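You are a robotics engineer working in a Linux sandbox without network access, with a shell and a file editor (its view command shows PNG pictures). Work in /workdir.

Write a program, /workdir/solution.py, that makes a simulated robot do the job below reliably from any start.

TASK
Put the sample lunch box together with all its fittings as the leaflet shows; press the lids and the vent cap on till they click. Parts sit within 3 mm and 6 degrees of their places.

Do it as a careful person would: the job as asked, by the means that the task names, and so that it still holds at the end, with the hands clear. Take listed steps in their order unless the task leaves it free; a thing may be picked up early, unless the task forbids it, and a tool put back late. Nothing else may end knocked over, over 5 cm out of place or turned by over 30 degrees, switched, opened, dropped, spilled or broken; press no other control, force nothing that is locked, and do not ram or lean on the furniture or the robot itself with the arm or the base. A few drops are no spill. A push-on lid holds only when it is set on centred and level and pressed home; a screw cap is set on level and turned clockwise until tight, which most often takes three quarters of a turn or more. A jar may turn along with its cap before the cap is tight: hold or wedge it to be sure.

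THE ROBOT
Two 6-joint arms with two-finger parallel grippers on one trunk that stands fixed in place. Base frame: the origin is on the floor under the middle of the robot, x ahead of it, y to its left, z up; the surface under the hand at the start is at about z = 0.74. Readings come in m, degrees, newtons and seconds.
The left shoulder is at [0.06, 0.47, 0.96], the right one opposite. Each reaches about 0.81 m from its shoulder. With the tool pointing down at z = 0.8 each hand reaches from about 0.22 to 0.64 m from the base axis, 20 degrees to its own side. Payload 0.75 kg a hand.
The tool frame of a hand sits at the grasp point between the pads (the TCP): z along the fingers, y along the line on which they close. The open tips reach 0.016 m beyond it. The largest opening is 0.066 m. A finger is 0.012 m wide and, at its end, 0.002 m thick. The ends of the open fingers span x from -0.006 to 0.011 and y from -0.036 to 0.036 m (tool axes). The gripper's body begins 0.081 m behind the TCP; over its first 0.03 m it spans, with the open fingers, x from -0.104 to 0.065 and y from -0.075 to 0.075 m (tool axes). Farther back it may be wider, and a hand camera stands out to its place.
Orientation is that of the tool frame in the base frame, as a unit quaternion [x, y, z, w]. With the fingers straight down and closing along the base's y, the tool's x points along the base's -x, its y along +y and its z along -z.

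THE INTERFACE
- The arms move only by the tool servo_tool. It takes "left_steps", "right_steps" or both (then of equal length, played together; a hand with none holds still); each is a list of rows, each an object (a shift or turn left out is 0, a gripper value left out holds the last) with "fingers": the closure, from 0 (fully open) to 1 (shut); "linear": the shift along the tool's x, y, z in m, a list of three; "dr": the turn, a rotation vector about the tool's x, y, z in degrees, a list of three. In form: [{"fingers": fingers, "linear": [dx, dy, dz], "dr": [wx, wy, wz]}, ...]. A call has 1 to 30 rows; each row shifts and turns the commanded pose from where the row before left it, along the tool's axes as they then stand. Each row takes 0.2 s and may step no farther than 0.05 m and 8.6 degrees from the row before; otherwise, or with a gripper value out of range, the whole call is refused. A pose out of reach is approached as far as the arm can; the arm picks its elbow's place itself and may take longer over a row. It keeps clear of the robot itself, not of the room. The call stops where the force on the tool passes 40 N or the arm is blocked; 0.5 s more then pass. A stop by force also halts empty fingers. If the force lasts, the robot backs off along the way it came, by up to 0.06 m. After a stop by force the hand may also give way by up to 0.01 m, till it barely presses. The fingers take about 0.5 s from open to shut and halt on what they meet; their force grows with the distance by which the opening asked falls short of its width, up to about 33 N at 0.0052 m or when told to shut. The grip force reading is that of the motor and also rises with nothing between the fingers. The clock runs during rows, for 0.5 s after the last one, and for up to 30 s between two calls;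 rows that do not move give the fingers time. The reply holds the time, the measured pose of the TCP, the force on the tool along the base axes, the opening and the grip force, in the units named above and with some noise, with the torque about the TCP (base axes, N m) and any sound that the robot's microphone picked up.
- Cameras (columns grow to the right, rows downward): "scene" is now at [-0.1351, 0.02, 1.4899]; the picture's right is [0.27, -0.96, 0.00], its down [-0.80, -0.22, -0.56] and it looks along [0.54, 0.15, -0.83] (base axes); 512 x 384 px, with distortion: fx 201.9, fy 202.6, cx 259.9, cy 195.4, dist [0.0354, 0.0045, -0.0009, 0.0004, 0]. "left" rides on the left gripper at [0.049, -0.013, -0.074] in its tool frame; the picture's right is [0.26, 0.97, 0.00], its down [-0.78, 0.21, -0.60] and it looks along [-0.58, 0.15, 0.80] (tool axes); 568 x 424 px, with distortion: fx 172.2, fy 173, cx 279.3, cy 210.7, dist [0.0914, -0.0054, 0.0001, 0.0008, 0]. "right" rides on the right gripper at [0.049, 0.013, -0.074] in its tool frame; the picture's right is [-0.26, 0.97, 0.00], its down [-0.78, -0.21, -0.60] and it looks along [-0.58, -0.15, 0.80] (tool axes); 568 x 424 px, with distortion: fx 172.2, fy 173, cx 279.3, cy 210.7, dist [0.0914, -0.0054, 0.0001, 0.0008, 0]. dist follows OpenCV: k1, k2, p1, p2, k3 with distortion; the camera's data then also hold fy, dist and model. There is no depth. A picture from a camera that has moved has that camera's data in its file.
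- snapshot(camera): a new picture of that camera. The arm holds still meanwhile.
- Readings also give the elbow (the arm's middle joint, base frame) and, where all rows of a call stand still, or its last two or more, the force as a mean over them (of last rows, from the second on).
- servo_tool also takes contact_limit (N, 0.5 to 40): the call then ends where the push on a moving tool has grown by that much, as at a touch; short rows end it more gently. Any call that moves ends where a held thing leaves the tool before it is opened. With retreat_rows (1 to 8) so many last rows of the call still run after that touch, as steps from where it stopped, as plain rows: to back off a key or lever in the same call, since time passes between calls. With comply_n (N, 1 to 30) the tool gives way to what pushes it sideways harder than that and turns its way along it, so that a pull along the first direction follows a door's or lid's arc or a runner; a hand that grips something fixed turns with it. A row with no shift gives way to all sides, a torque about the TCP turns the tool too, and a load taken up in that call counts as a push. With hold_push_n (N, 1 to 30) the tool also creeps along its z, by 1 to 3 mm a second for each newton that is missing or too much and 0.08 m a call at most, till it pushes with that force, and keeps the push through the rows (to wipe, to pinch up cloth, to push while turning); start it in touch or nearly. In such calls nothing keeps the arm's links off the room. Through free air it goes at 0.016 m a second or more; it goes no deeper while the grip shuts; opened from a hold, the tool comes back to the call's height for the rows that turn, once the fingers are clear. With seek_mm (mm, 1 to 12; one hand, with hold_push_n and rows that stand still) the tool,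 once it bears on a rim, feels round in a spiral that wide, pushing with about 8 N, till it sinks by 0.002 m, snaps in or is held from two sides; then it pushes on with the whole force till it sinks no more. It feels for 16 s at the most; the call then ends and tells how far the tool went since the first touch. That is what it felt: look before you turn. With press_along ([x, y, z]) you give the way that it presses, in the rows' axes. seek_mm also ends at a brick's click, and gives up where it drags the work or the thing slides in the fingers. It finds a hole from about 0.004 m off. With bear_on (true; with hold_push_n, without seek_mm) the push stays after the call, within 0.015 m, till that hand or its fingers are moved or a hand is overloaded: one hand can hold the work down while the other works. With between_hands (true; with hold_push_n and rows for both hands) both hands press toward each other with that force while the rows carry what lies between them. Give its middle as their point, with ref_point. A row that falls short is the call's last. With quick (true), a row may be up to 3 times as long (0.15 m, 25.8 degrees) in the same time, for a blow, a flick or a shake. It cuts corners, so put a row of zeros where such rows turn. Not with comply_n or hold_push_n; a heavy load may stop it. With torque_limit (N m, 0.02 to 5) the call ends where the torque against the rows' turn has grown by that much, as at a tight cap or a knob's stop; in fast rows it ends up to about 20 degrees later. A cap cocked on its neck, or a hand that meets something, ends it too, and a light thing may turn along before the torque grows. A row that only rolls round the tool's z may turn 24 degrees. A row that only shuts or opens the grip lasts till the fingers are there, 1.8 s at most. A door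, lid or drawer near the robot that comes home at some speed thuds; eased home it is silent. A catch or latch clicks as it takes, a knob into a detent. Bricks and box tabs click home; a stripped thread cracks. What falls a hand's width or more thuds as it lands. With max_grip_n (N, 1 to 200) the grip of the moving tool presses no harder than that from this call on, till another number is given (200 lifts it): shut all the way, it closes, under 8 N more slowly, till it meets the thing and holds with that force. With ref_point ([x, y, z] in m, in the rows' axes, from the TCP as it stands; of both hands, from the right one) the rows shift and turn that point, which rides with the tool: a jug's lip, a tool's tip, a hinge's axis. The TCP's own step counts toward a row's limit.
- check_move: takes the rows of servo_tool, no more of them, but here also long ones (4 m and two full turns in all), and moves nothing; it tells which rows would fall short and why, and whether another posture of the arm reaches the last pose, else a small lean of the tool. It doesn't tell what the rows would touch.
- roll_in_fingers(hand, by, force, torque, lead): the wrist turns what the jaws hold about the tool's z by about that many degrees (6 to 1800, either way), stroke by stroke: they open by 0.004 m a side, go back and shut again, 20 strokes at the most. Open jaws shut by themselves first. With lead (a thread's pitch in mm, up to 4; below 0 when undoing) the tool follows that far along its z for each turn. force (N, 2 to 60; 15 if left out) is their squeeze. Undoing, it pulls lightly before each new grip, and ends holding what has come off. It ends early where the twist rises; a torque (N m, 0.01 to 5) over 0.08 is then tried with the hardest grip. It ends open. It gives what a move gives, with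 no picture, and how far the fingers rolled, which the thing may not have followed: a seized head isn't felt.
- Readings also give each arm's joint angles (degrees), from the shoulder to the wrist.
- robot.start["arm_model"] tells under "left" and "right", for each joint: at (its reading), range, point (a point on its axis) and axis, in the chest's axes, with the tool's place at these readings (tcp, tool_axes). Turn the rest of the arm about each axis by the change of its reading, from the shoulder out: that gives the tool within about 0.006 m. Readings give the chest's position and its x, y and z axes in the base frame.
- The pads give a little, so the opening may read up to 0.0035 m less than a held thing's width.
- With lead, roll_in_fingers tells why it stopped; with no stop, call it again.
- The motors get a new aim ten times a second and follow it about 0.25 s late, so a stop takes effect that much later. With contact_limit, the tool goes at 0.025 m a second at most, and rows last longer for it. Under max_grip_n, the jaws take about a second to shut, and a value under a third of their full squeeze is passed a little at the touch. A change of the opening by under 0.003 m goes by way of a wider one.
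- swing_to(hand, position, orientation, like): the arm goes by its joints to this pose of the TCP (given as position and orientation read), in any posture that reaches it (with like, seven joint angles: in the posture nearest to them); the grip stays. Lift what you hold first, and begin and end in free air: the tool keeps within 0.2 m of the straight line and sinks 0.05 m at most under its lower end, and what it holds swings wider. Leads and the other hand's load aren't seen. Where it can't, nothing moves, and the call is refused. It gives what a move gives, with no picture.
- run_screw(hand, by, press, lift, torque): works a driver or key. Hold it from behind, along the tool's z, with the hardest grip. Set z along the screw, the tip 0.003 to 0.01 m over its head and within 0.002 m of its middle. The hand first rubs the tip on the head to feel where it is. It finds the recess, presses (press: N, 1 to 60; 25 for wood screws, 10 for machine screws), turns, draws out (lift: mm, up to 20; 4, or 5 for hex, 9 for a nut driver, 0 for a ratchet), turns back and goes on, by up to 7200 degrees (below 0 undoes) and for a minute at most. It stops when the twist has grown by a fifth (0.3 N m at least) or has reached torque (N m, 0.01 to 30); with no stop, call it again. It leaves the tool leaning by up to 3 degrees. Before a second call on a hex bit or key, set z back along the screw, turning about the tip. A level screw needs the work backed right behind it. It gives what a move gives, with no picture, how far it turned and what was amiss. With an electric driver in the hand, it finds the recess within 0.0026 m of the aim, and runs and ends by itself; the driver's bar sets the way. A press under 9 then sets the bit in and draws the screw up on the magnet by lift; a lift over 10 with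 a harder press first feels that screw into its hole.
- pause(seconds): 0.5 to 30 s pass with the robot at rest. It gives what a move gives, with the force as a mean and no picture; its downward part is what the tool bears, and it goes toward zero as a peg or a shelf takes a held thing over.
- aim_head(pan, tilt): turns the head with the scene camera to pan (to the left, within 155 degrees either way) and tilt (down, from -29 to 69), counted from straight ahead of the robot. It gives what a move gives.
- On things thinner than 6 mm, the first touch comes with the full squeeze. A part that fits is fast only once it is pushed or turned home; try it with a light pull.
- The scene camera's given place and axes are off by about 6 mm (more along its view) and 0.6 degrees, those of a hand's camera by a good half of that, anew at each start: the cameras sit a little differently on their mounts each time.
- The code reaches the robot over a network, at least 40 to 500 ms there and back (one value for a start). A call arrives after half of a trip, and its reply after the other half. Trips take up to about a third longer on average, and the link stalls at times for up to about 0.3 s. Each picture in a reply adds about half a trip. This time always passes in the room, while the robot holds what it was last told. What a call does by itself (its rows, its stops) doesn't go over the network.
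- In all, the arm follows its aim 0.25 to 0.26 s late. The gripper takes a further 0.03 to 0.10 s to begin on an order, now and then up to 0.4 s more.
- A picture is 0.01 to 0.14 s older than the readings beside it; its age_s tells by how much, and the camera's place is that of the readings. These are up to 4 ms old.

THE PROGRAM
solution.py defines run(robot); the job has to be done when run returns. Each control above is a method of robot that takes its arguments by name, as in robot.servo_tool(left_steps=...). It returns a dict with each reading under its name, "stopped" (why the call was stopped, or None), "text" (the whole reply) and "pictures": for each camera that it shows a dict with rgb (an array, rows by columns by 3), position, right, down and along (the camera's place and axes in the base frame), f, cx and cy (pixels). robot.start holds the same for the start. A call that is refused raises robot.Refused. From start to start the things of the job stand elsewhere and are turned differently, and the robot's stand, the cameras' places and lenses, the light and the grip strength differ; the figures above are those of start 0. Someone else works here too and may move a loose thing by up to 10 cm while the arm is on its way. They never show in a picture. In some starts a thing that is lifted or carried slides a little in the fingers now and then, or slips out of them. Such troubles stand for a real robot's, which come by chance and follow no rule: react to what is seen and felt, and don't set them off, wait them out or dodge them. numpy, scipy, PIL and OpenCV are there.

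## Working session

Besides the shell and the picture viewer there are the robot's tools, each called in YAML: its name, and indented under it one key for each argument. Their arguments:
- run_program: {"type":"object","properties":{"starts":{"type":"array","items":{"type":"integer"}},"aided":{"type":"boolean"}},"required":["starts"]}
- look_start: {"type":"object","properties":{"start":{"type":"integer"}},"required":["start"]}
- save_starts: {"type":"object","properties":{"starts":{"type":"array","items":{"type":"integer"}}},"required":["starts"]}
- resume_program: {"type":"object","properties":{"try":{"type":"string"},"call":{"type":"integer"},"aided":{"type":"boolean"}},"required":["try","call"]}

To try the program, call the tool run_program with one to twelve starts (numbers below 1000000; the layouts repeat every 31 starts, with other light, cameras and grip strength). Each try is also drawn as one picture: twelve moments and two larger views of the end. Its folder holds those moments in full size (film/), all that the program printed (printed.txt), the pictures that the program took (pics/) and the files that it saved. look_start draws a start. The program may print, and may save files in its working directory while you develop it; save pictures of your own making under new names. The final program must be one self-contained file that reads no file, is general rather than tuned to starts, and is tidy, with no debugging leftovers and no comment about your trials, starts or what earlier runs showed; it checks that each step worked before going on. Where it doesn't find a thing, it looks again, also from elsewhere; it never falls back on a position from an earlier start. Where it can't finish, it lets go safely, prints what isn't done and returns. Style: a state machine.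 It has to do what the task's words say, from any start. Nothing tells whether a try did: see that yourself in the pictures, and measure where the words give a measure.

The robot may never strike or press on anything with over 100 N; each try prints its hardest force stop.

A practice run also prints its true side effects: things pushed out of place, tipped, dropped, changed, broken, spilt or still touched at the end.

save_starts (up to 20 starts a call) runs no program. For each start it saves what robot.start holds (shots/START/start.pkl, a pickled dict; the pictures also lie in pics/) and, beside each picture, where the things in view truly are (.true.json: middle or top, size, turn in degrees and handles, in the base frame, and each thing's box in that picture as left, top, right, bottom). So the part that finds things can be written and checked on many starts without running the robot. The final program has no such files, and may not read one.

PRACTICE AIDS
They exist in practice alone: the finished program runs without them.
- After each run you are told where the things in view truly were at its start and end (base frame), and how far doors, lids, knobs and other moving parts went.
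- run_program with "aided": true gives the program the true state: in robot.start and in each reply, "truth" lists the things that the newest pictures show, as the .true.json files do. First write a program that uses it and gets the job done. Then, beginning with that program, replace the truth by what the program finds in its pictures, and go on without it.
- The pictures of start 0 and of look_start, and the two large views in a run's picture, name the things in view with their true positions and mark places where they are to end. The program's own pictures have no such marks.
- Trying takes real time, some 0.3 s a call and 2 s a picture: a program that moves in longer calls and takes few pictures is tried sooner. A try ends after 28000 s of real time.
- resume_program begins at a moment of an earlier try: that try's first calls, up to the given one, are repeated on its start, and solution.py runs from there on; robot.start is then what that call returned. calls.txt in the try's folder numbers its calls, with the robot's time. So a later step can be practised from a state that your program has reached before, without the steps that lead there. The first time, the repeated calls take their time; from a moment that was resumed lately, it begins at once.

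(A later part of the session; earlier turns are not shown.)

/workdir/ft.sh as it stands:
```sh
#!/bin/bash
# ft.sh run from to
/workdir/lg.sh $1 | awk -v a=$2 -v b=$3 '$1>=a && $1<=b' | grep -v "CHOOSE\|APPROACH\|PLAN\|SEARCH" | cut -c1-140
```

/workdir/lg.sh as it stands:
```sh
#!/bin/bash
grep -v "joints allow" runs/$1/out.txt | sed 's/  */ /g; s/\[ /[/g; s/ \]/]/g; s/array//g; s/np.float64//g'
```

```bash
cd /workdir && ./ft.sh 036_start154 290 640 | cut -c1-200 | grep -v "^ *[0-9]* refit" | head -110
```

```text
298 TEXT DROP orange pot over 135.00 160
298 TEXT heard: thud
298 grip 48.00 -> 48.10 0.00
298 RECOVER !! dropped
300 grip 46.00 -> 46.20 0.10
302 line dz 57 miss [-0.1 0.1 -3.9] w 46.2
318 find#46 orange pot [128. 114. 110. 105.] err [0.6 -0.4 0.8] up [0. 0. 1.] tilt 180
318 INSPECT
342 find#49 orange pot [116. 112. 107. 104.] err [1.6 -2.5 -2.1] up [0. -0. -1.] tilt 180
342 route RELAY right 51.33 open 46 at [0. 0. 5.5] tilt 42.15 [280. -104.8]
370 fit#50 orange pot 0.89 50 d [-0.9 0.4 0.3 -0. 0. 0.1] err [0.7 -2.1 -0.5] tilt 180
370 PICK
372 line dz -47 miss [7.6 5.6 15.4] w 65.9
372 fit#51 orange pot 0.76 61 d [0.3 -0.2 0.1 0. 0. 0.] err [1. -2.3 -0.6] tilt 180
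373 grip 46.00 -> 46.00 0.10
375 line dz -35 miss [3.2 14.2 14.] w 46.0
376 line dz -14 miss [2. 13.3 13.6] w 46.0
376 RECOVER !! the fingers don't get down to the orange pot
378 line dz 47 miss [0.4 -0.1 -1.7] w 46.0
378 route RELAY right 51.33 open 46 at [0. 0. 5.5] tilt 45.03 [280. -104.8]
389 fit#52 orange pot 0.79 52 d [-0.4 0.2 0.3 -0. 0. 0.6]
389 PICK
391 line dz -47 miss [2. 3.4 6.6] w 65.9
391 fit#53 orange pot 0.76 62 d [-0.2 -0.4 0.1 0. 0. 0.]
392 grip 46.00 -> 46.00 0.20
394 line dz -26 miss [1.4 12. 13.2] w 46.2
395 line dz -13 miss [1. 13.1 13.3] w 46.0
395 RECOVER !! the fingers don't get down to the orange pot
397 line dz 47 miss [0.6 -0.4 -2.] w 46.0
397 route RELAY right 51.33 open 46 at [0. 0. 5.5] tilt 45.03 [280. -104.8]
409 fit#54 orange pot 0.76 52 d [-0.5 2.1 0.2 -0. 0. 0.6]
409 PICK
410 line dz -48 miss [-1. 5.8 3.3] w 65.9
410 fit#55 orange pot 0.81 62 d [0. -0. 0.1 -0. 0. 0.]
412 grip 46.00 -> 46.00 0.10
414 line dz -23 miss [0.6 10.2 12.8] w 46.2
415 line dz -13 miss [0.7 10.4 12.7] w 46.0
415 RECOVER !! the fingers don't get down to the orange pot
416 line dz 47 miss [0.8 0.5 -0.9] w 46.0
416 route RELAY right 51.33 open 46 at [0. 0. 5.5] tilt 45.03 [280. -104.8]
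427 fit#56 orange pot 0.77 48 d [0.6 1. 0.2 -0. 0. 0.] err [0.5 -2.5 -0.5] tilt 180
427 PICK
429 line dz -48 miss [14.4 0.4 23.3] w 65.9
429 fit#57 orange pot 0.73 55 d [0.5 -0.2 0.1 0. 0. -0.] err [1. -2.7 -0.7] tilt 180
430 grip 46.00 -> 46.00 0.00
432 TEXT stopped in row 8 (right hand): the force on the tool passed its limit at 40 N (the readings are from after the stop); the commanded
432 RECOVER !! the right arm was halted
434 line dz 19 miss [-2.4 -0.2 -2.5] w 46.0
434 route RELAY right 51.33 open 46 at [0. 0. 5.5] tilt 45.02 [280. -104.8]
446 fit#58 orange pot 0.83 47 d [-0.3 0.1 0.4 0. 0. -0.2] err [0.7 -2.6 -0.3] tilt 180
446 PICK
447 line dz -49 miss [8.8 2.6 17.7] w 65.9
447 fit#59 orange pot 0.75 59 d [0.3 -0.3 0. -0. 0. -0.] err [1.1 -2.9 -0.7] tilt 180
449 grip 46.00 -> 46.00 0.00
450 TEXT stopped in row 7 (right hand): the force on the tool passed its limit at 40 N (the readings are from after the stop); the commanded
450 RECOVER !! the right arm was halted
452 line dz 28 miss [2.6 -0.2 5.9] w 46.0
452 route RELAY right 51.33 open 46 at [0. 0. 5.5] tilt 45.02 [280. -104.8]
464 fit#60 orange pot 0.78 52 d [-0.3 0.2 0.4 0. 0. 0.4] err [0.7 -2.7 -0.3] tilt 180
464 PICK
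466 line dz -48 miss [-4.8 8.9 2.9] w 65.9
466 fit#61 orange pot 0.89 63 d [-0.2 -0.1 0.1 0. 0. 0.1] err [0.5 -2.8 -0.7] tilt 180
467 grip 46.00 -> 46.00 0.10
469 line dz -22 miss [-6.2 3.9 -4.1] w 46.0
471 grip 0.00 -> 33.80 32.20
474 line dz 70 miss [-0.8 -0.8 -2.3] w 33.8
474 fit#62 orange pot tight 0.70 39 d [-0.3 0.4 -0.3 -0.1 -0.1 0.] err [-0.2 -2.3 -1.2] tilt 180
474 fit#62 orange pot loose 0.89 38 d [0.2 -0.6 1. -5.9 -5.8 -0.1] err [0.3 -3.3 0.1] tilt 180
474 LAY_DOWN
480 fit#63 orange pot tight 0.68 54 d [-0.1 0.4 -0.3 0.1 0. -0.] err [0.9 -1.3 1.4] tilt 98
480 fit#63 orange pot loose 0.77 61 d [-0.9 3.8 -3.1 -6.7 0.1 2.6] err [-0. 2.1 -1.4] tilt 98
483 line dz -71 miss [-1.1 -0.7 3.9] w 33.8
484 grip 46.00 -> 45.40 0.00
486 line dz 70 miss [0.6 -0.4 0.2] w 46.0
486 route DIRECT left 12.33 open 43 at [-0. 0. 24.4] tilt 57.39
499 fit#64 orange pot 0.58 107 d [-12.1 -3.5 -1.1 -2.7 0.2 2.9] err [0.9 -2.5 -1.2] tilt 90
499 RECOVER !! the orange pot lies differently
500 line dz 6 miss [1. 0.2 -0.9] w 65.9
500 route DIRECT left 25.10 open 43 at [0. 0. 24.5] tilt 52.71
503 fit#65 orange pot 0.53 108 d [0.1 -0.1 -0.4 0.1 -0.1 -1.2] err [1. -2.6 -1.6] tilt 90
503 PICK
505 line dz -33 miss [0.3 0.2 -0.1] w 65.9
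505 fit#66 orange pot 0.53 109 d [0.5 -0.3 0.3 -1.1 0.3 0.3] err [1.5 -2.9 -1.3] tilt 90
506 grip 43.00 -> 42.90 0.00
508 line dz -34 miss [0.7 1.1 -0.7] w 42.9
510 grip 0.00 -> 34.80 32.80
513 line dz 70 miss [-0.8 -0. -0.5] w 34.8
513 fit#67 orange pot tight 0.56 82 d [0.1 -0.7 2.5 0.7 0. 0.1] err [1.4 -3.1 -0.2] tilt 89
513 fit#67 orange pot loose 0.57 79 d [0.1 -0.4 2.4 1.6 0. 0.] err [1.4 -2.8 -0.3] tilt 89
513 BRING
520 fit#68 orange pot tight 0.67 76 d [2.2 0.8 -0.8 -0.1 0.4 -0.] err [2.5 -2.8 -0.2] tilt 4
520 fit#68 orange pot loose 0.73 76 d [1.3 0.4 -0.7 -2.2 5.9 0.] err [1.6 -3.2 -0.1] tilt 4
520 fit#68 box 0.76 246 d [-0.2 -0.2 0.2 0.1 -0.1 -0.2] err [1.9 -2.8 0.8] tilt 0
523 line dz -54 miss [-0.4 0.8 -2.3] w 33.8
523 LOWER
524 line dz 1 miss [-0.2 -0.3 -1.8] w 33.8
524 fit#69 orange pot tight 0.60 77 d [2.7 0.9 -2.4 0.1 -0.2 -0.] err [2.9 -2. -1.2] tilt 4
524 fit#69 orange pot loose 0.62 76 d [3.2 1. -1.9 0.9 -2.5 0.] err [3.4 -1.9 -0.7] tilt 4
524 fit#69 box 0.79 294 d [-0.4 0.5 0.6 0.2 -0.1 0.2] err [1.5 -2.3 1.2] tilt 0
526 line dz -5 miss [-0. 0.6 -2.4] w 33.8
527 line dz -6 miss [0.5 -0.9 2.6] w 33.8
528 line dz 0 miss [0.5 -0.9 0.] w 33.8
530 line dz 0 miss [0.5 -0.8 0.] w 33.8
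531 line dz 0 miss [0.4 -0.7 -0.] w 33.8
531 RELEASE
532 grip 46.00 -> 46.00 0.10
534 line dz 70 miss [0.3 -0.4 -1.3] w 46.0
534 CHECK
535 grip 66.00 -> 65.90 0.20
535 fit#70 box 0.77 311 d [0.5 -1. 0.2 0.1 -0.1 -0.1] err [2. -3.3 0.8] tilt 0
```

```bash
cd /workdir && cat src/m_hands.py
```

```text
# ---------------------------------------------------------------- handling

class Hands:
    """What the two arms do with things."""

    DETOURS = sorted(itertools.product((0, 12, 25), (0, 5, 10, 16, 24, 34)), key=sum)
    # How far a load may be from where it was gripped, along and about the tool's axes.
    GRIPPED = (1.4, 0.25, 0.6, 0.5, 0.9, 0.4)
    DROOPED = (1.5, 0.25, 2, 0.6, 3.5, 0.4)
    SLID = (4, 0.25, 4, 0.5, 8, 0.4)

    def __init__(self, arms, bench):
        self.arms, self.bench = arms, bench

    def other(self, arm):
        return self.arms[arm is self.arms[0]]

    @staticmethod
    def home(arm):
        return arm.angles_for(shift(330, 470 * arm.outward, 1030) @ DOWN)

    @staticmethod
    def hull(arm, opening=None):
        """Points on a hand and on its load, in the tool frame."""
        points = hand_points(max(arm.opening, opening or 0))
        return points if arm.load is None else np.r_[points, carry(arm.load.local, arm.load.shape.edges[::3, 0])]

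    def park(self, arm):
        if abs(arm.angles - self.home(arm)).max() > 10:
            self.travel(arm, self.home(arm))

    def go(self, arm, angles, opening=None):
        """Takes one arm somewhere, with the other out of its way."""
        self.park(self.other(arm))
        self.travel(arm, angles, opening)

    def travel(self, arm, goal, opening=None):
        """Goes by the joints, in an arch that clears the things on the table and the other hand."""
        if not arm.anchored:
            arm.swing(np.clip(arm.angles, Linkage.LOW, Linkage.HIGH))
        room, hull, other, start = self.bench.room(), self.hull(arm, opening), self.other(arm), arm.angles
        neighbour = cKDTree(np.r_[carry(other.pose, self.hull(other)), other.forearm(other.angles)])

        def path(shares, out, up):
            arch = np.sin(np.pi * shares)[:, None] * (out * arm.outward, -up, 0.6 * up, 0, 0.4 * up, 0)
            return np.clip(start + shares[:, None] * (goal - start) + arch, Linkage.LOW - 3, Linkage.HIGH + 3)

        def gap(angles):
            points = np.r_[carry(arm.pose_at(angles), hull[::3]), arm.forearm(angles)]
            return neighbour.query(points, distance_upper_bound=40)[0].min()

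        shares = np.linspace(0, 1, int(abs(goal - start).max() / 3) + 12)[1:-1]
        margins = 22 * np.sin(np.pi * shares)
        for ends, detour in itertools.product((0, 0.15), self.DETOURS):
            stations = list(zip(path(shares, *detour), margins))
            sunk = np.array([shift(z=-margin) @ arm.pose_at(angles) for angles, margin in stations])
            if (room.clearance(sunk[abs(shares - 0.5) < 0.5 - ends], hull).min() > 0
                    and all(gap(angles) > 8 + margin for angles, margin in stations)):
                speed = abs(np.diff(path(shares, *detour), axis=0)).max(0) * len(shares)
                arm.follow(path(eased(int(max(speed / (4.5, 4, 5, 7, 7, 7))) + 2), *detour), opening)
                arm.relax()
                return
        raise Trouble(f"the {arm.side} arm finds no free way")

    def view(self, target, distance, *sights):
        """A picture of a point, as nearly along one of the sights as a free hand can take it."""
        def wish(_, lines):
            return 2 * np.min([angle_between(lines, sight) for sight in sights], axis=0)

        room = self.bench.room()
        options = [(*viewpoint(arm, room, target, distance, wish), arm) for arm in self.arms if arm.load is None]
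        angles, _, arm = min(options, key=lambda option: option[1] + 0.05 * norm(option[2].pose[:3, 3] - target))
        if angles is None:
            raise Trouble("no camera gets near enough")
        self.go(arm, angles, WIDEST)
        return arm.look()

    def rise(self, arm, height=RISE):
        """Goes straight up, as far of the height as the joints allow."""
        goals = [shift(z=height * share) @ arm.pose for share in (1, 0.8, 0.6, 0.4)]
        arm.line(next((goal for goal in goals if np.isfinite(strain(arm, goal, slack=3))), goals[-1]), pace=14)

    def withdraw(self, arm):
        """Takes a hand away from whatever it is near, and opens it if it has lost its load."""
        if arm.load is not None and not self.holds(arm):
            self.let_go(arm, self.other(arm) if self.other(arm).load is arm.load else None)
        if arm.load is None and apart(arm.pose, self.other(arm).pose)[0] < 130:
            arm.line(arm.pose @ BACK_OFF)
        lowest = carry(arm.pose, self.hull(arm))[:, 2].min() - TABLE
        if lowest < RISE:
            self.rise(arm, RISE + 5 - lowest)

    def close_on(self, arm, thing, hold, way, doubt):
        """Closes in on a thing against the direction `way` and grips it; gives the pose in which it was last seen."""
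        def above(height):
            return shift(*height * way) @ thing.pose @ hold.pose

        near = carry(inverse(hold.pose), thing.shape.edges[:, 0]) - TIP
        depth = (near[abs(near[:, 0]) < 25] @ (way @ above(0)[:3, :3])).max(initial=0) + 4
        hover = min(depth + 12, 40)
        room = self.bench.room(thing)
        openings = [min(hold.width + extra, WIDEST) for extra in (30, 16)]
        arm.line(above(hover), opening=next(
            (wide for wide in openings if room.clearance([above(hover)], hand_points(wide))[0] > 1), hold.opening))
        self.bench.require(arm.look(), thing, doubt)
        arm.grip(hold.opening + 8 * isinstance(thing.carrier, Arm))
        arm.line(above(hover - 9), above(0), pace=8)
        if arm.short_of(above(0), way) > np.clip(depth / 3, 1.2, 3.2):
            arm.line(above(0), touching=True)
        if arm.short_of(above(0), way) > 3.5:
            raise Trouble(f"the fingers don't get down to the {thing.name}")
        arm.relax()
        arm.grip(0)
        seen, missed = thing.pose, to_twist(inverse(above(0)) @ arm.pose) * (1, 0, 1, 0, 1, 0)
        arm.load, arm.hold = thing, hold._replace(pose=squared(hold.pose) @ from_twist(missed))
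        thing.carrier, thing.local = arm, inverse(arm.hold.pose)
        self.feel_load(arm)
        return seen

    def pick(self, arm, thing, hold):
        self.close_on(arm, thing, hold, Z, resting_doubt(thing.pose, 1.5, 1.2))
        self.rise(arm)
        self.see_load(arm, arm.look())

    @staticmethod
    def holds(arm):
        return arm.load is not None and max(arm.hold.width - 5, 0.4) < arm.opening < arm.hold.width + 3

    def feel_load(self, arm):
        if not self.holds(arm):
            raise Lost(arm.load)

    def see_load(self, arm, view):
        """Looks how the load sits in the fingers; True if it has slid."""
        self.feel_load(arm)
        thing = arm.load
        thing.local = inverse(arm.hold.pose)
        tight = self.bench.fit(view, thing, self.DROOPED if thing.plate else self.GRIPPED)
        loose = self.bench.fit(view, thing, self.SLID)
        moved = norm(carry(loose.pose - tight.pose, thing.shape.corners), axis=1).max()
        slid = loose.support > max(tight.support + 0.14, 0.45) and moved > 1.5
        if slid or tight.support > 0.42:
            thing.pose = (loose if slid else tight).pose
            slid |= apart(thing.local, inverse(arm.hold.pose))[1] > 4
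        if slid:
            arm.note_hold()
        return slid

    def orient(self, arm, place, turns):
        """Chooses which of some turns the load takes at a place, and how far the fingers can open there."""
        thing = arm.load
        grasp = Grasp(inverse(thing.local), arm.hold.width, 0)
        reaches = (Reach(arm, self.bench.room(thing), place, turns, [grasp], slack) for slack in (0, 2, 4, 6))
        reach = next((reach for reach in reaches if np.isfinite(reach.costs[0])), None)
        if reach is None:
            raise Trouble(f"the {thing.name} can't be set down as it is held")
        arm.hold = reach.hold(0)._replace(pose=reach.turns[0] @ arm.hold.pose)
        thing.local = thing.local @ inverse(reach.turns[0])

    def let_go(self, arm, carrier=None):
        arm.load.ride(carrier, arm.load.pose)
        arm.load = None
        arm.relax()
        arm.grip(arm.hold.opening)

    def lay_down(self, arm, spot):
        thing = arm.load
        self.orient(arm, spot, thing.turns)
        self.go(arm, arm.angles_for(shift(z=RISE) @ spot @ inverse(thing.local)))
        self.see_load(arm, arm.look())
        arm.line(*(shift(z=height) @ spot @ inverse(thing.local) for height in (10, -1.5)), pace=10, touching=True)
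        self.let_go(arm)
        thing.pose = spot
        self.rise(arm)

    def drag(self, arm, thing, hold, spot):
        """Pulls a thing along the table under the shut fingertips."""
        start, end = thing.pose @ hold.pose, spot @ hold.pose
        arm.line(shift(z=12) @ start, opening=0)
        arm.line(start, pace=5, touching=True, force=5)
        arm.line(shift(z=arm.short_of(start)) @ end, pace=5, touching=True, force=5)
        thing.pose = spot
        self.rise(arm, 45)

    def meet(self, giver, stations, costs):
        """Brings the other hand near the best of some poses that are given in the load's frame."""
        taker, thing = self.other(giver), giver.load
        place, index = meeting(giver, taker, self.bench.room(), stations, costs)
        self.go(giver, giver.angles_for(place @ inverse(thing.local)))
        self.see_load(giver, giver.look())
        self.travel(taker, taker.angles_for(place @ stations[index] @ BACK_OFF), 50)
        return index

    def show_ribs(self, giver):
        """A picture of the grooved divider's far side, taken by the other hand."""
        taker, thing = self.other(giver), giver.load
        stations = np.array([shift(0, 4, 17.5) @ spin(Z, side) @ spin(X, 90) @ spin(Z, roll) @ shift(z=-125)
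                             @ spin(X, -22) @ inverse(taker.mount)
                             for side in (-30, -15, 15, 30) for roll in range(0, 360, 36)])
        self.meet(giver, stations, np.zeros(len(stations)))
        view = taker.look()
        if not self.bench.refit(view, thing, (3, 3, 3, 1, 1, 1)):
            raise Trouble(f"the {taker.side} hand doesn't see the {thing.name}")
        return view

    def hand_over(self, giver):
        """Passes the load to the other hand, in a grasp by which it can be fitted."""
        taker, thing = self.other(giver), giver.load
        put = Reach(taker, self.bench.room(), thing.goal, thing.turns, thing.grasps)
        usable = np.flatnonzero(np.isfinite(put.costs))
        holds = [hold._replace(pose=turned @ hold.pose) for hold in map(put.hold, usable) for turned in thing.turns]
        costs = np.repeat(put.costs[usable], len(thing.turns))
        hold = holds[self.meet(giver, np.array([hold.pose for hold in holds]), costs)]
        if not self.bench.refit(taker.look(), thing, (3, 3, 3, 1, 1, 1)):
            raise Trouble(f"the {taker.side} hand doesn't see the {thing.name}")
        hold = hold._replace(opening=hold.width + 10)
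        self.close_on(taker, thing, hold, -taker.pose[:3, 2], (1.5, 1.5, 1.5, 0.5, 0.5, 0.5))
        giver.load = None
        giver.grip(giver.hold.width + 16)
        giver.line(giver.pose @ BACK_OFF, pace=12)
        self.park(giver)
        self.see_load(taker, taker.look())
        return taker

    def over_seat(self, arm, height, offset=SAME):
        return shift(z=height) @ arm.load.goal @ offset @ inverse(arm.load.local)

    def bring(self, arm):
        """Takes the load to just above where it begins to touch its seat."""
        thing = arm.load
        self.orient(arm, thing.goal, thing.turns)
        arm.sounds.clear()
        self.go(arm, arm.angles_for(self.over_seat(arm, RISE)))
        self.aim(arm, (6, 6, 0.7, 0.4, 0.4, 4))
        entry = max(thing.entries, key=lambda entry: arm.linkage.margin(arm.angles_for(self.over_seat(arm, 50, entry))))
        arm.line(*(self.over_seat(arm, height, entry) for height in (RISE, thing.lead + 11)), pace=14)

    def aim(self, arm, doubt):
        """Looks at the load and at the box, which only its lid hides."""
        view = arm.look()
        if self.see_load(arm, view):
            self.orient(arm, arm.load.goal, SAME[None])
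        if arm.load is not self.bench.lid:
            self.bench.require(view, self.bench.landmark, doubt)

    def lower(self, arm, offset):
        """Sets the load into its seat; False if it is held up on the way."""
        thing = arm.load
        arm.line(self.over_seat(arm, thing.lead + 10), pace=14)
        self.aim(arm, (2.5, 2.5, 0.6, 0.3, 0.3, 1.5))
        arm.line(self.over_seat(arm, thing.lead + 2, offset), pace=5)
        for height in [*np.arange(thing.lead - 7, 4, -14), -1.5]:
            arm.line(self.over_seat(arm, height, offset), pace=5, touching=True)
            self.feel_load(arm)
            allowed = 7 if thing.plate and height < 0 else 4.8 if thing.snaps else 3.2
            if arm.short_of(self.over_seat(arm, max(height, 0))) > allowed:
                return False
        if not thing.snaps:
            self.centre(arm, self.over_seat(arm, 0, offset))
        return True

    @staticmethod
    def centre(arm, pose):
        """Takes the hand, at the height that it has, as exactly over a pose as the joints' friction lets it."""
        for _ in range(3):
            goal = shift(z=arm.short_of(pose)) @ pose
            if norm(carry(goal - arm.pose, TIP)) > 0.5:
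                arm.line(goal, touching=True)

    def nudge(self, arm, thing, hold):
        """Shifts a thing that lies in its seat by as much as it has been seen to be off."""
        off = inverse(thing.pose) @ thing.goal
        self.go(arm, arm.angles_for(shift(z=RISE) @ thing.pose @ hold.pose), WIDEST)
        goal = self.close_on(arm, thing, hold, Z, resting_doubt(SAME, 1.5, 1.2)) @ off @ inverse(thing.local)
        for height in (3, -1):
            arm.line(shift(z=height) @ goal, pace=5, touching=True)
        self.centre(arm, goal)
```

```bash
cd /workdir && cat src/g_room.py src/j_bench.py; ./lg.sh 036_start154 | awk '$1>=340 && $1<=378' | cut -c1-300; ls runs/036_start154/pics | sed -n 100,112p
```

```text
# ---------------------------------------------------------------- free room

class Room:
    """How high things stand on the table, with several margins around them."""

    CORNER, SIZE = np.array([100, -520]), np.array([720, 1100])
    MARGINS = (1, 2, 4, 7)

    def __init__(self, placed):
        heights = np.zeros(self.SIZE, np.uint8)
        solids = [carry(pose, solid.corners) for shape, pose in placed for solid in shape.solids]
        for corners in sorted(solids, key=lambda corners: corners[:, 2].max()):
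            rim = cv2.convexHull((8 * (corners[:, :2] - self.CORNER)[:, ::-1]).astype(np.int32))
            cv2.fillConvexPoly(heights, rim, int(np.clip(corners[:, 2].max() - TABLE + 0.5, 0, 255)), shift=3)
        self.maps = np.stack([cv2.dilate(heights, cv2.getStructuringElement(cv2.MORPH_ELLIPSE, (2 * margin + 1,) * 2))
                              for margin in self.MARGINS], -1)

    def heights(self, points):
        cells = np.clip(points[..., :2] - self.CORNER + 0.5, 0, self.SIZE - 1).astype(int)
        return self.maps[cells[..., 0], cells[..., 1]]

    def clearance(self, poses, points):
        """For each pose, the widest margin that its points keep sideways, or 0."""
        poses = np.asarray(poses, np.float32)
        points = points.astype(np.float32) @ poses[:, :3, :3].transpose(0, 2, 1) + poses[:, None, :3, 3]
        levels = points[..., 2:] - TABLE
        free = ((self.heights(points) <= np.maximum(levels, 0)) & (levels > -3)).all(1)
        return np.r_[0, self.MARGINS][free.sum(1)]


DOWN = spin(Y, 180)
BEARINGS = np.array([spin(Z, toward) @ spin(Y, -tilt) @ spin(Z, roll) @ DOWN for tilt in range(0, 61, 12)
                     for toward in range(-120, 121, 20 if tilt else 360) for roll in range(0, 360, 20)])


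def viewpoint(arm, room, target, distance, wish):
    """Joint angles from which an arm's camera sees a point well; wish(angles, sights) adds to their cost."""
    sights = unit([(0, -0.25, 1), (0, -0.42, 1), (0.5, -0.5, 1), (-0.5, -0.5, 1), (0, 0.1, 1)]) @ arm.mount[:3, :3].T
    spots = arm.mount[:3, 3] + np.concatenate([sights * distance * stretch for stretch in (1, 1.3, 1.8)])
    costs = np.repeat(np.add.outer((0, 30, 70), (2, 0, 15, 15, 20)).ravel(), len(BEARINGS)).astype(float)
    poses = np.concatenate([shift(*target) @ BEARINGS @ shift(*-spot) for spot in spots])
    angles, sights = arm.angles_for(poses), unit(target - (poses @ arm.mount)[:, :3, 3])
    costs += wish(angles, sights)
    order = np.flatnonzero(arm.linkage.margin(angles) > 4)
    order = order[np.argsort(costs[order])]
    hand = hand_points(WIDEST)
    for first in range(0, len(order), 100):
        some = order[first:first + 100]
        clear = room.clearance(shift(z=-25) @ poses[some], hand) == Room.MARGINS[-1]
        if clear.any():
            return angles[some[clear][0]], costs[some[clear][0]]
    return None, np.inf


# ---------------------------------------------------------------- the bench

TRUNK = Shape("black", [block((100, 178), (-520, 580), (0, 115))])
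LEAFLETS = Shape("white", [block((start, 300), (-520, 580), (0, top))
                           for start, top in ((0, 60), (45, 120), (90, 255))])
SLOT_FLOOR = 5
CELL = 2.0
GRID = np.stack(np.meshgrid(np.arange(130, 830, CELL), np.arange(-480, 600, CELL), TABLE, indexing="ij"), -1)[:, :, 0]


def cells_of(points):
    cells = np.clip((points - GRID[0, 0])[..., :2] // CELL, 0, np.array(GRID.shape[:2]) - 1).astype(int)
    return cells[..., 0], cells[..., 1]


class Bench:
    """What is known of the things on the table."""

    def __init__(self):
        self.box, self.holder, self.rack = Thing("box", box_shape()), divider_holder(), numeral_rack()
        self.parts = fittings(self.box)
        self.things = [self.box, self.holder, self.rack, *self.parts]
        self.grooved, self.lid = self.parts[0], self.parts[-2]
        self.landmark = self.box
        self.area, self.back, self.bare = GRID[..., 0] > 180, 720.0, None

    def known(self, *but):
        return [thing for thing in self.things if thing.placed and thing not in but]

    def resting(self, *but):
        return [thing for thing in self.known(*but) if not isinstance(thing.carrier, Arm)]

    def room(self, *but):
        standing = [(thing.bulk, thing.pose) for thing in self.resting(*but)]
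        return Room(standing + [(TRUNK, on_table(0, 0)), (LEAFLETS, on_table(self.back, 0))])

    def floor(self, thing, lie):
        """For each cell, how high the broad surface is on which a thing would lie; plates stand in slots."""
        heights = Room([(other.shape, other.pose) for other in self.resting(thing)]).heights(GRID)[..., 0]
        heights = cv2.morphologyEx(heights.copy(), cv2.MORPH_OPEN, np.ones((23, 23), np.uint8))
        return np.minimum(heights, SLOT_FLOOR) if thing.plate and upright(lie) else heights

    def matcher(self, view, thing):
        return Matcher(view, thing.shape, [(other.shape, other.pose) for other in self.known(thing)])

    def fit(self, view, thing, doubt):
        guess = thing.pose
        if thing.carrier is None:
            guess = thing.levelled(guess, TABLE + self.floor(thing, guess)[cells_of(thing.middle)])
        pivot = thing.carrier.pose @ shift(*TIP) if isinstance(thing.carrier, Arm) else shift(*thing.middle)
        frame = adjoint(inverse(guess) @ pivot)
        return self.matcher(view, thing).fit(guess, frame @ spread(*doubt) @ frame.T)

    def refit(self, view, thing, doubt):
        """Corrects a thing's pose by a picture; False if the picture doesn't show it there."""
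        fit = self.fit(view, thing, doubt)
        if fit.support < 0.42 or fit.count < 12:
            return False
        thing.pose = fit.pose
        return True

    def require(self, view, thing, doubt):
        if not self.refit(view, thing, doubt):
            raise Lost(thing)

    def close(self):
        """From now on the box is seen by its lid."""
        lid = self.landmark = self.lid
        lid.ride(None, lid.pose)
        lid.lies = [lid.seat]
        self.box.ride(lid, lid.pose @ inverse(lid.seat))
342 find#49 orange pot [116. 112. 107. 104.] err [1.6 -2.5 -2.1] up [0. -0. -1.] tilt 180
342 PLAN orange pot
342 route RELAY right 51.33 open 46 at [0. 0. 5.5] tilt 42.15 [280. -104.8]
342 APPROACH
370 fit#50 orange pot 0.89 50 d [-0.9 0.4 0.3 -0. 0. 0.1] err [0.7 -2.1 -0.5] tilt 180
370 PICK
372 line dz -47 miss [7.6 5.6 15.4] w 65.9
372 fit#51 orange pot 0.76 61 d [0.3 -0.2 0.1 0. 0. 0.] err [1. -2.3 -0.6] tilt 180
373 grip 46.00 -> 46.00 0.10
375 line dz -35 miss [3.2 14.2 14.] w 46.0
376 line dz -14 miss [2. 13.3 13.6] w 46.0
376 RECOVER !! the fingers don't get down to the orange pot
378 line dz 47 miss [0.4 -0.1 -1.7] w 46.0
378 CHOOSE
378 PLAN orange pot
378 route RELAY right 51.33 open 46 at [0. 0. 5.5] tilt 45.03 [280. -104.8]
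378 APPROACH
1103_right.png
110_left.json
110_left.png
1112_right.json
1112_right.png
117_right.json
117_right.png
121_right.json
121_right.png
124_right.json
124_right.png
128_right.json
128_right.png
```

```bash
cd /workdir && cat src/i_planning.py; cat show.py
```

```text
# ---------------------------------------------------------------- planning

RISE = 70.0
CRAMP = np.array([np.inf, 25, 14, 0, 5, 0, 0, 0])
Hold = namedtuple("Hold", "pose width opening")
Route = namedtuple("Route", "cost way arm hold spot")
Way = Enum("Way", "DIRECT HAND_OVER RELAY DRAG")
NO_ROUTE = Route(np.inf, None, None, None, None)


def cheapest(routes):
    return min(routes, key=lambda route: route.cost, default=NO_ROUTE)


def unhandiness(places, room):
    """How poor places on the table are to work at, with so much room around them."""
    return norm(places - (320, 0), axis=-1) - 4 * np.minimum(room, 28)


def strain(arm, tools, *others, slack=0.0):
    """How awkward tool poses are for an arm that must also get straight to the other poses."""
    first, cost = arm.angles_for(tools), 0
    for angles in (first, *map(arm.angles_for, others)):
        margin = arm.linkage.margin(angles)
        fine = (margin > -slack) & (abs(angles - first).max(-1) < 70)
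        cost = cost + np.where(fine, np.maximum(20 - margin, 0) ** 2 / 60 + 3 * np.maximum(4 - margin, 0), np.inf)
    return cost


class Reach:
    """What each grasp costs an arm that holds a thing at a pose, in the best of the thing's turns."""

    def __init__(self, arm, room, pose, turns, grasps, slack=0.0):
        self.grasps = grasps
        tools = pose @ turns[:, None] @ np.array([grasp.pose for grasp in grasps])
        costs = strain(arm, tools, shift(z=RISE) @ tools, slack=slack / 2)
        costs[tools[..., 2, 2] >= -0.45] = np.inf
        widths, clearances = np.array([grasp.width for grasp in grasps]), np.zeros(costs.shape, int)
        for width in set(widths):
            chosen = np.isfinite(costs) & (widths == width)
            clearances[chosen] = room.clearance(shift(z=slack) @ tools[chosen], hand_points(width + 3 - slack))
        costs += CRAMP[clearances] + [grasp.cost / 2 for grasp in grasps]
        best = costs.argmin(0), np.arange(len(widths))
        self.costs, self.turns, self.clearances = costs[best], turns[best[0]], clearances[best]

    def hold(self, index):
        grasp = self.grasps[index]
        return Hold(self.turns[index] @ grasp.pose, grasp.width, min(grasp.width + 3 + self.clearances[index], WIDEST))


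class Planner:
    """Finds the cheapest way to get a part from where it lies into its seat."""

    def __init__(self, arms, bench, thing):
        self.arms, self.bench, self.thing, self.room = arms, bench, thing, bench.room(thing)
        held = [grasp._replace(pose=squared(grasp.pose)) for grasp in thing.grasps]
        self.puts = {arm: Reach(arm, self.room, thing.goal, thing.turns, held).costs for arm in arms}
        self.passing = self.passing_costs()

    def passing_costs(self):
        """What it costs to hand the part over from each grasp to each other; upright parts need no hand-over."""
        thing = self.thing
        fingers = np.array([carry(grasp.pose, [TIP, -30 * Z]) for grasp in thing.grasps])
        if not (thing.plate or thing.toppled):
            return np.full((len(fingers),) * 2, np.inf)
        if thing.round:
            ways = fingers[:, 0] - fingers[:, 1]
            return np.where(np.outer(ways[:, 2], ways[:, 2]) < 0, 100, np.inf)
        spacing = fingers[..., 0].min(1)[:, None] - fingers[..., 0].max(1)
        spacing = np.maximum(spacing, spacing.T)
        return np.where(spacing > (50 if thing.plate else 35), 60 + np.maximum(72 - spacing, 0), np.inf)

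    def reach(self, arm, pose):
        return Reach(arm, self.room, pose, self.thing.turns, self.thing.grasps)

    def best(self):
        route = self.onward(self.thing.pose)
        if route.cost > (130 if self.thing.plate else 65):
            route = cheapest([route, *self.relays()])
        if route.cost > (200 if self.thing.plate else 80):
            route = cheapest([route, *self.drags()])
        return route

    def onward(self, pose):
        """The best route from a pose on which the part isn't laid down again."""
        routes = []
        for arm, other in (self.arms, self.arms[::-1]):
            pick = self.reach(arm, pose)
            for way, costs in ((Way.DIRECT, pick.costs + self.puts[arm]),
                               (Way.HAND_OVER, pick.costs + (self.passing + self.puts[other]).min(1))):
                routes.append(Route(costs.min(), way, arm, pick.hold(costs.argmin()), None))
        return cheapest(routes)

    def elbow_room(self, poses):
        """How far the part would be, at each pose, from anything but bare table."""
        free = self.bench.bare & (self.room.heights(GRID)[..., 0] == 0)
        distances = CELL * cv2.distanceTransform(free.astype(np.uint8), cv2.DIST_L2, 3)
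        points = np.array([carry(pose, self.thing.shape.edges[::4, 0]) for pose in poses])
        return distances[cells_of(points)].min(1)

    def spots(self, lie, count=24):
        """Places on the table between the arms where the part can lie in some way."""
        places = np.array(list(itertools.product(range(250, 560, 15), range(-210, 300, 15),
                                                 range(0, 360, 360 if self.thing.round and upright(lie) else 30))))
        poses = np.array([on_table(*place) @ lie for place in places])
        room = self.elbow_room(poses)
        costs = np.where(room > 9, unhandiness(places[:, :2], room), np.inf)
        for _ in range(count):
            if np.isfinite(costs.min()):
                yield poses[costs.argmin()]
                costs[norm(places - places[costs.argmin()], axis=1) < 40] = np.inf

    def relays(self):
        """Routes by way of a spot on the table."""
        thing = self.thing
        picks = {arm: self.reach(arm, thing.pose) for arm in self.arms}
        picks = {arm: pick for arm, pick in picks.items() if np.isfinite(pick.costs.min())}
        lies = map(thing.grounded, [*thing.lies, thing.pose] if thing.toppled else [thing.settled(thing.pose)])
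        for spot in itertools.chain(*map(self.spots, lies)) if picks else ():
            onward = self.onward(spot).cost
            for arm, pick in picks.items():
                costs = pick.costs + self.reach(arm, spot).costs + 30 + onward
                yield Route(costs.min(), Way.RELAY, arm, pick.hold(costs.argmin()), spot)

    def ways_out(self, arm):
        """Routes on which the arm that holds the part gets rid of it, if need be askew and just above the table."""
        thing, grasp = self.thing, Grasp(inverse(self.thing.local), arm.hold.width, 0)
        hanging = DOWN @ thing.local
        for penalty, attitude in ((0, thing.settled(hanging)), (700, thing.pose), (900, hanging)):
            lie = thing.grounded(attitude)
            drop = max(-carry(lie @ grasp.pose, hand_points(grasp.width))[:, 2].min(), 0)
            for spot in self.spots(shift(z=drop) @ lie):
                cost = Reach(arm, self.room, spot, thing.turns, [grasp]).costs[0] + 40 * drop
                yield Route(cost + (penalty or min(self.onward(spot).cost, 500)), Way.RELAY, arm, None, spot)

    def trailing(self, point, step):
        """Where the part ends when it is pulled by one of its points."""
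        lever = (point - self.thing.middle) * (1, 1, 0)
        skew = wrap(heading(lever) - heading(step))
        tow = norm(lever) + self.thing.shape.radius ** 2 / (3 * norm(lever) + 1e-6)
        left = 2 * np.degrees(np.arctan(np.tan(np.radians(skew / 2)) * np.exp(-norm(step) / tow)))
        return shift(*point + step) @ spin(Z, left - skew) @ shift(*-point) @ self.thing.pose

    def pulls(self):
        """Pulls that bring the part within reach, or else into the open: cost, point, its step and the last pose."""
        thing, firm = self.thing, self.bench.room(*self.bench.parts)
        inner = 0.9 * thing.shape.edges[::4, 0] + 0.1 * thing.shape.middle
        summit = np.r_[thing.middle[:2], carry(thing.pose, thing.shape.corners)[:, 2].max()]
        points = summit[None] if thing.toppled else carry(thing.pose, np.reshape(thing.touches, (-1, 3)))
        for point, bearing, length in itertools.product(points, range(0, 360, 15), (45, 75, 110)):
            step, lever = length * turn(Z * bearing) @ X, point - thing.middle
            swept = np.array([shift(z=2) @ self.trailing(point, share * step) for share in np.linspace(0.2, 1, 5)])
            spot, middles = self.trailing(point, step), swept[:, 0] @ np.r_[thing.shape.middle, 1]
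            if (point[2] < points[:, 2].mean() - 1 or lever @ unit(step) < -5 or firm.clearance(swept, inner).min() == 0
                    or middles.min() < min(thing.middle[0], 310)):
                continue
            room = self.elbow_room([spot])[0]
            onward = min(self.onward(spot).cost, 130 + min(self.reach(arm, spot).costs.min() for arm in self.arms),
                         700 + unhandiness(spot[:2, 3], room) if room else np.inf)
            bumps = (self.room.clearance(swept, inner) == 0).sum() + 2 * (room == 0)
            if np.isfinite(onward):
                yield onward + 12 * bumps + length / 20 + apart(spot, thing.pose)[1] / 2, point, step, spot

    def drags(self):
        """Routes on which the shut fingertips first pull the part along the table."""
        fist = hand_points(0)
        for (cost, point, step, spot), arm in itertools.product(self.pulls(), self.arms):
            tools = shift(*point) @ BEARINGS @ shift(*-TIP - 4.5 * Z)
            ends = spot @ inverse(self.thing.pose) @ tools
            costs = strain(arm, tools, shift(z=45) @ tools, ends, shift(z=45) @ ends) + 40 * (1 + tools[:, 2, 2])
            for poses in (tools, ends, shift(*step / 2) @ tools):
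                fine = np.isfinite(costs)
                costs[fine] += 2 * CRAMP[self.room.clearance(shift(z=2) @ poses[fine], fist)]
            hold = Hold(inverse(self.thing.pose) @ tools[costs.argmin()], 0, 0)
            yield Route(45 + cost + costs.min() / 2, Way.DRAG, arm, hold, spot)


ATTITUDES = np.array([pose_of(rotation, 0) for rotation in Rotation.random(2500, 0).as_matrix()])
BACK_OFF = shift(z=-55)


def meeting(giver, taker, room, stations, costs):
    """A pose in the air for the giver's load, and the best of the taker's poses that are given in its frame."""
    held, hand = inverse(giver.load.local), hand_points(30)
    giving = cKDTree(carry(held, hand_points(giver.opening + 16)))
    swept = np.r_[hand, carry(BACK_OFF, hand)]
    gaps = np.array([giving.query(carry(pose, swept))[0].min() for pose in stations])
    costs = costs + np.where(gaps > 14, np.maximum(45 - gaps, 0), np.inf)
    chosen = np.argsort(costs)[:min(140, np.isfinite(costs).sum())]
    places = np.concatenate([shift(*spot) @ ATTITUDES for spot in itertools.product((320, 380), (-50, 50), (900, 960))])

    def effort(arm, tools):
        outside = -tools[..., 1, 2] * arm.outward
        twisted = np.maximum(abs(arm.angles_for(tools)[..., 3]) - 45, 0)
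        crossing = np.where(outside > -0.1, 30 * np.maximum(0.4 - outside, 0), np.inf)
        return strain(arm, tools, tools @ BACK_OFF) + twisted / 4 + crossing

    giver_costs = effort(giver, places @ held)
    some = np.argsort(giver_costs)[:2500]
    places = places[some]
    totals = giver_costs[some, None] + effort(taker, places[:, None] @ stations[chosen]) + costs[chosen]
    for flat in np.argsort(totals, axis=None)[:min(500, np.isfinite(totals).sum())]:
        place, index = places[flat // len(chosen)], chosen[flat % len(chosen)]
        tools = [shift(z=-20) @ place @ pose @ back for pose in (held, stations[index]) for back in (SAME, BACK_OFF)]
        if room.clearance(tools, hand).min() == Room.MARGINS[-1]:
            return place, index
    raise Trouble(f"the hands can't meet at the {giver.load.name}")
# show.py run idx[,idx..] [mm] : fits of the pictures; mm>0 zooms on the first fit
from core import *
ims=[]
args=sys.argv[1:]; mm=float(args.pop()) if len(args)%2 else 0
for run,ii in zip(args[::2],args[1::2]):
  L=load(run)
  for i in map(int,ii.split(',')):
    e=L[i]; v=vw(e); B=Bench(); S={t.name:t.shape for t in B.things}
    items=[(S[f['name']],f['pose'],[(S[n],p) for n,p in f['poses'].items() if n!=f['name']]) for f in e['fits']]
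    im=zoom(v,carry(items[0][1],items[0][0].middle),mm,(420,360),items) if mm and items else draw(v,items,1.25)
    cv2.putText(im,'%s #%d '%(run,i)+' '.join('%s %.2f'%(f['name'][:9],f['support']) for f in e['fits']),(3,12),0,.4,(0,255,0)); ims.append(im)
tile(ims,min(len(ims),4 if mm else 2))
```

```bash
cd /workdir && OMP_NUM_THREADS=1 python3 show.py 036_start154 50,51 && grep -n "def numeral_rack" -A14 src/c_parts.py; grep -n "def hand_points" -B3 -A28 src/*.py; cat fd.py | head -40
```

```text
190:def numeral_rack():
191-    foot = block((-100, 100), (-57.5, 57.5), (0, 17))
192-    rows = [block((x - 9, x + 9), (-51, 51), (17, 80)) for x in (-80, 0, 80)]
193-    return Thing("numeral rack", Shape("wood", [foot]), TWOFOLD, bulk=Shape("wood", [foot] + rows))
194-
195-
196-def grooved_divider(box):
197-    shape = Shape("white", [block((-59.4, 59.4), (-2, 2), (0, 35))]
198-                  + [block((side * 2.6, side * 4.8), (2, 7), (12, 34)) for side in (-1, 1)], grazing=0)
199-    grasps = []
200-    for x in (-40, -28, -17, 17, 28, 40):
201-        grasps += pinches((x, 0, 24), Y, -Z, 4, cost=abs(x) / 8)
202-        grasps += pinches((x, -1.7, 17.5), Z, -Y, 35) + pinches((x, 4.5, 17.5), Z, Y, 35)
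203-    return Thing("grooved divider", shape, tips=SIDEWAYS, grasps=grasps,
204-                 touches=[(x, y, 17.5) for x in (-45, 45) for y in (-2, 2)], base=box,
src/c_parts.py-28-    return Shape("black", solids, edges)
src/c_parts.py-29-
src/c_parts.py-30-
src/c_parts.py:31:def hand_points(opening):
src/c_parts.py-32-    """Points on the surface of the fingers and of the gripper's body."""
src/c_parts.py-33-    points = []
src/c_parts.py-34-    for side in (-1, 1):
src/c_parts.py-35-        sections = finger_sections(side, opening)
src/c_parts.py-36-        rims = np.concatenate([np.linspace(a, b, count, endpoint=False)
src/c_parts.py-37-                               for a, b, count in zip(sections, sections[1:], (9, 3, 3, 2))])
src/c_parts.py-38-        points.append(np.linspace(rims, np.roll(rims, -1, 1), 3, endpoint=False).reshape(-1, 3))
src/c_parts.py-39-    for spans in BODY:
src/c_parts.py-40-        grid = np.array(list(itertools.product(*(np.linspace(a, b, (b - a) // 12 + 2) for a, b in spans))))
src/c_parts.py-41-        points.append(grid[np.isclose(grid[..., None], spans).sum((1, 2)) >= 2])
src/c_parts.py-42-    return np.concatenate(points)
src/c_parts.py-43-
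src/c_parts.py-44-
src/c_parts.py-45-Grasp = namedtuple("Grasp", "pose width cost")
src/c_parts.py-46-
src/c_parts.py-47-
src/c_parts.py-48-def pinches(point, across, inward, width, sweep=50, leans=(0,), cost=0):
src/c_parts.py-49-    """Grasps that close along `across`, with the tips as deep as `point`, tilted in many ways."""
src/c_parts.py-50-    grasps = []
src/c_parts.py-51-    for side, tilt, lean in itertools.product((1, -1), range(-sweep, sweep + 1, 5), leans):
src/c_parts.py-52-        upright = pose_of(np.c_[np.cross(side * across, inward), side * across, inward], point)
src/c_parts.py-53-        corner = 4.5 * np.cos(np.radians(tilt)) + 4.7 * abs(np.sin(np.radians(tilt)))
src/c_parts.py-54-        pose = upright @ shift(z=-corner) @ spin(X, lean) @ spin(Y, tilt) @ shift(*-TIP)
src/c_parts.py-55-        grasps.append(Grasp(pose, width, cost + (tilt / 15) ** 2 + 2 * abs(lean)))
src/c_parts.py-56-    return grasps
src/c_parts.py-57-
src/c_parts.py-58-
src/c_parts.py-59-def squared(tool):
# fd.py run...: offline relocate on the first search after each drop/slip
from core import *
import os,re,io,zlib,multiprocessing as mp
def job_at(r,t,kind=None):
    D=pickle.load(open(f'runs/{r}/log.pkl','rb')); j=Job(types.SimpleNamespace(start=D['start'])); s=[s for s in D['snaps'] if s[1]<=t and kind in(None,s[2])][-1]
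    O=[j.robot,j.bench,j.hands,*j.arms,*j.bench.things,Hold,Route,*Way]
    class U(pickle.Unpickler):
        def persistent_load(s,i): return O[i]
    a,b,c,l,d,tr=U(io.BytesIO(zlib.decompress(s[3]))).load(); j.__dict__.update(a); j.bench.__dict__.update(b)
    for x,y in [*zip(j.arms,c),*zip([a.linkage for a in j.arms],l),*zip(j.bench.things,d)]: x.__dict__.update(y)
    for t,u in zip(j.bench.things,Bench().things):
        if t is not j.bench.lid: t.lies=u.lies
    return j,s[1]
def cases(prefix):
    for f in sorted(glob.glob(f'runs/{prefix}*/out.txt')):
        r=f.split('/')[1]; on=False
        for l in open(f):
            on|=bool(re.search(r'DROP |left the tool|DRAG',l))
            m=re.search(r'find#(\d+) ([a-z ]+) \[',l)
            if m and on: yield r,m[2],int(m[1]); on=False
def ripples(b,t,V): return [[int(100*x) for x in end_ripples(t,p,V)] for p in (t.pose,t.flipped(t.pose,X))]
def one(c):
    r,n,i=c; L=load(r); j,t0=job_at(r,L[i]['t']-.01,L[i]['tag']); E=[e for e in L[:i+1] if e['t']>t0][-8:]; t=next(t for t in j.bench.things if t.name==n); tr=L[i]['truth'][NAMES[n]]
    V=[vw(e) for e in E]; F=Finder(j.bench,V,t.middle if t.placed else Z,50 if L[i]['tag']=='inspect' else 170 if len(E)<8 else np.inf); t1=time.time(); S=F.find([t],True); c=1000*np.array(tr['centre'])
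    o='%s #%d %s t%d %s '%(r[1:3]+r[9:],i,n,tr['tilt'],np.array([int(100*s.merit) for s in S][:10 if n in('spoon','fork') else 4]))
    if t.placed:
        o+='tilt %.0f e%s'%(angle_between(t.pose[:3,2],Z),t.middle-c)
        if t.round and 'ripples' in globals(): o+=str(ripples(j.bench,t,V))
    ims=[zoom(v,c,3*t.shape.radius+20,(190,170),[(t.shape,t.pose)] if t.placed else []) for v in V[-2:]]
    cv2.putText(ims[0],'%s #%d'%(r[-2:],i),(3,12),0,.4,(0,255,0))
    return o+' %.0fs'%(time.time()-t1),ims if not t.placed or abs(abs(t.pose[2,2])-abs(np.cos(np.radians(tr['tilt']))))>.1 else []
if __name__=='__main__':
    cv2.setNumThreads(1); I=[]
    with mp.Pool(2) as p:
        for o,ims in p.imap(one,[c for a in sys.argv[1:] for c in cases(a) if re.search(os.environ.get('N',''),c[1])]): print(re.sub(' +',' ',o)); I+=ims
    if I: tile(I,8)
```

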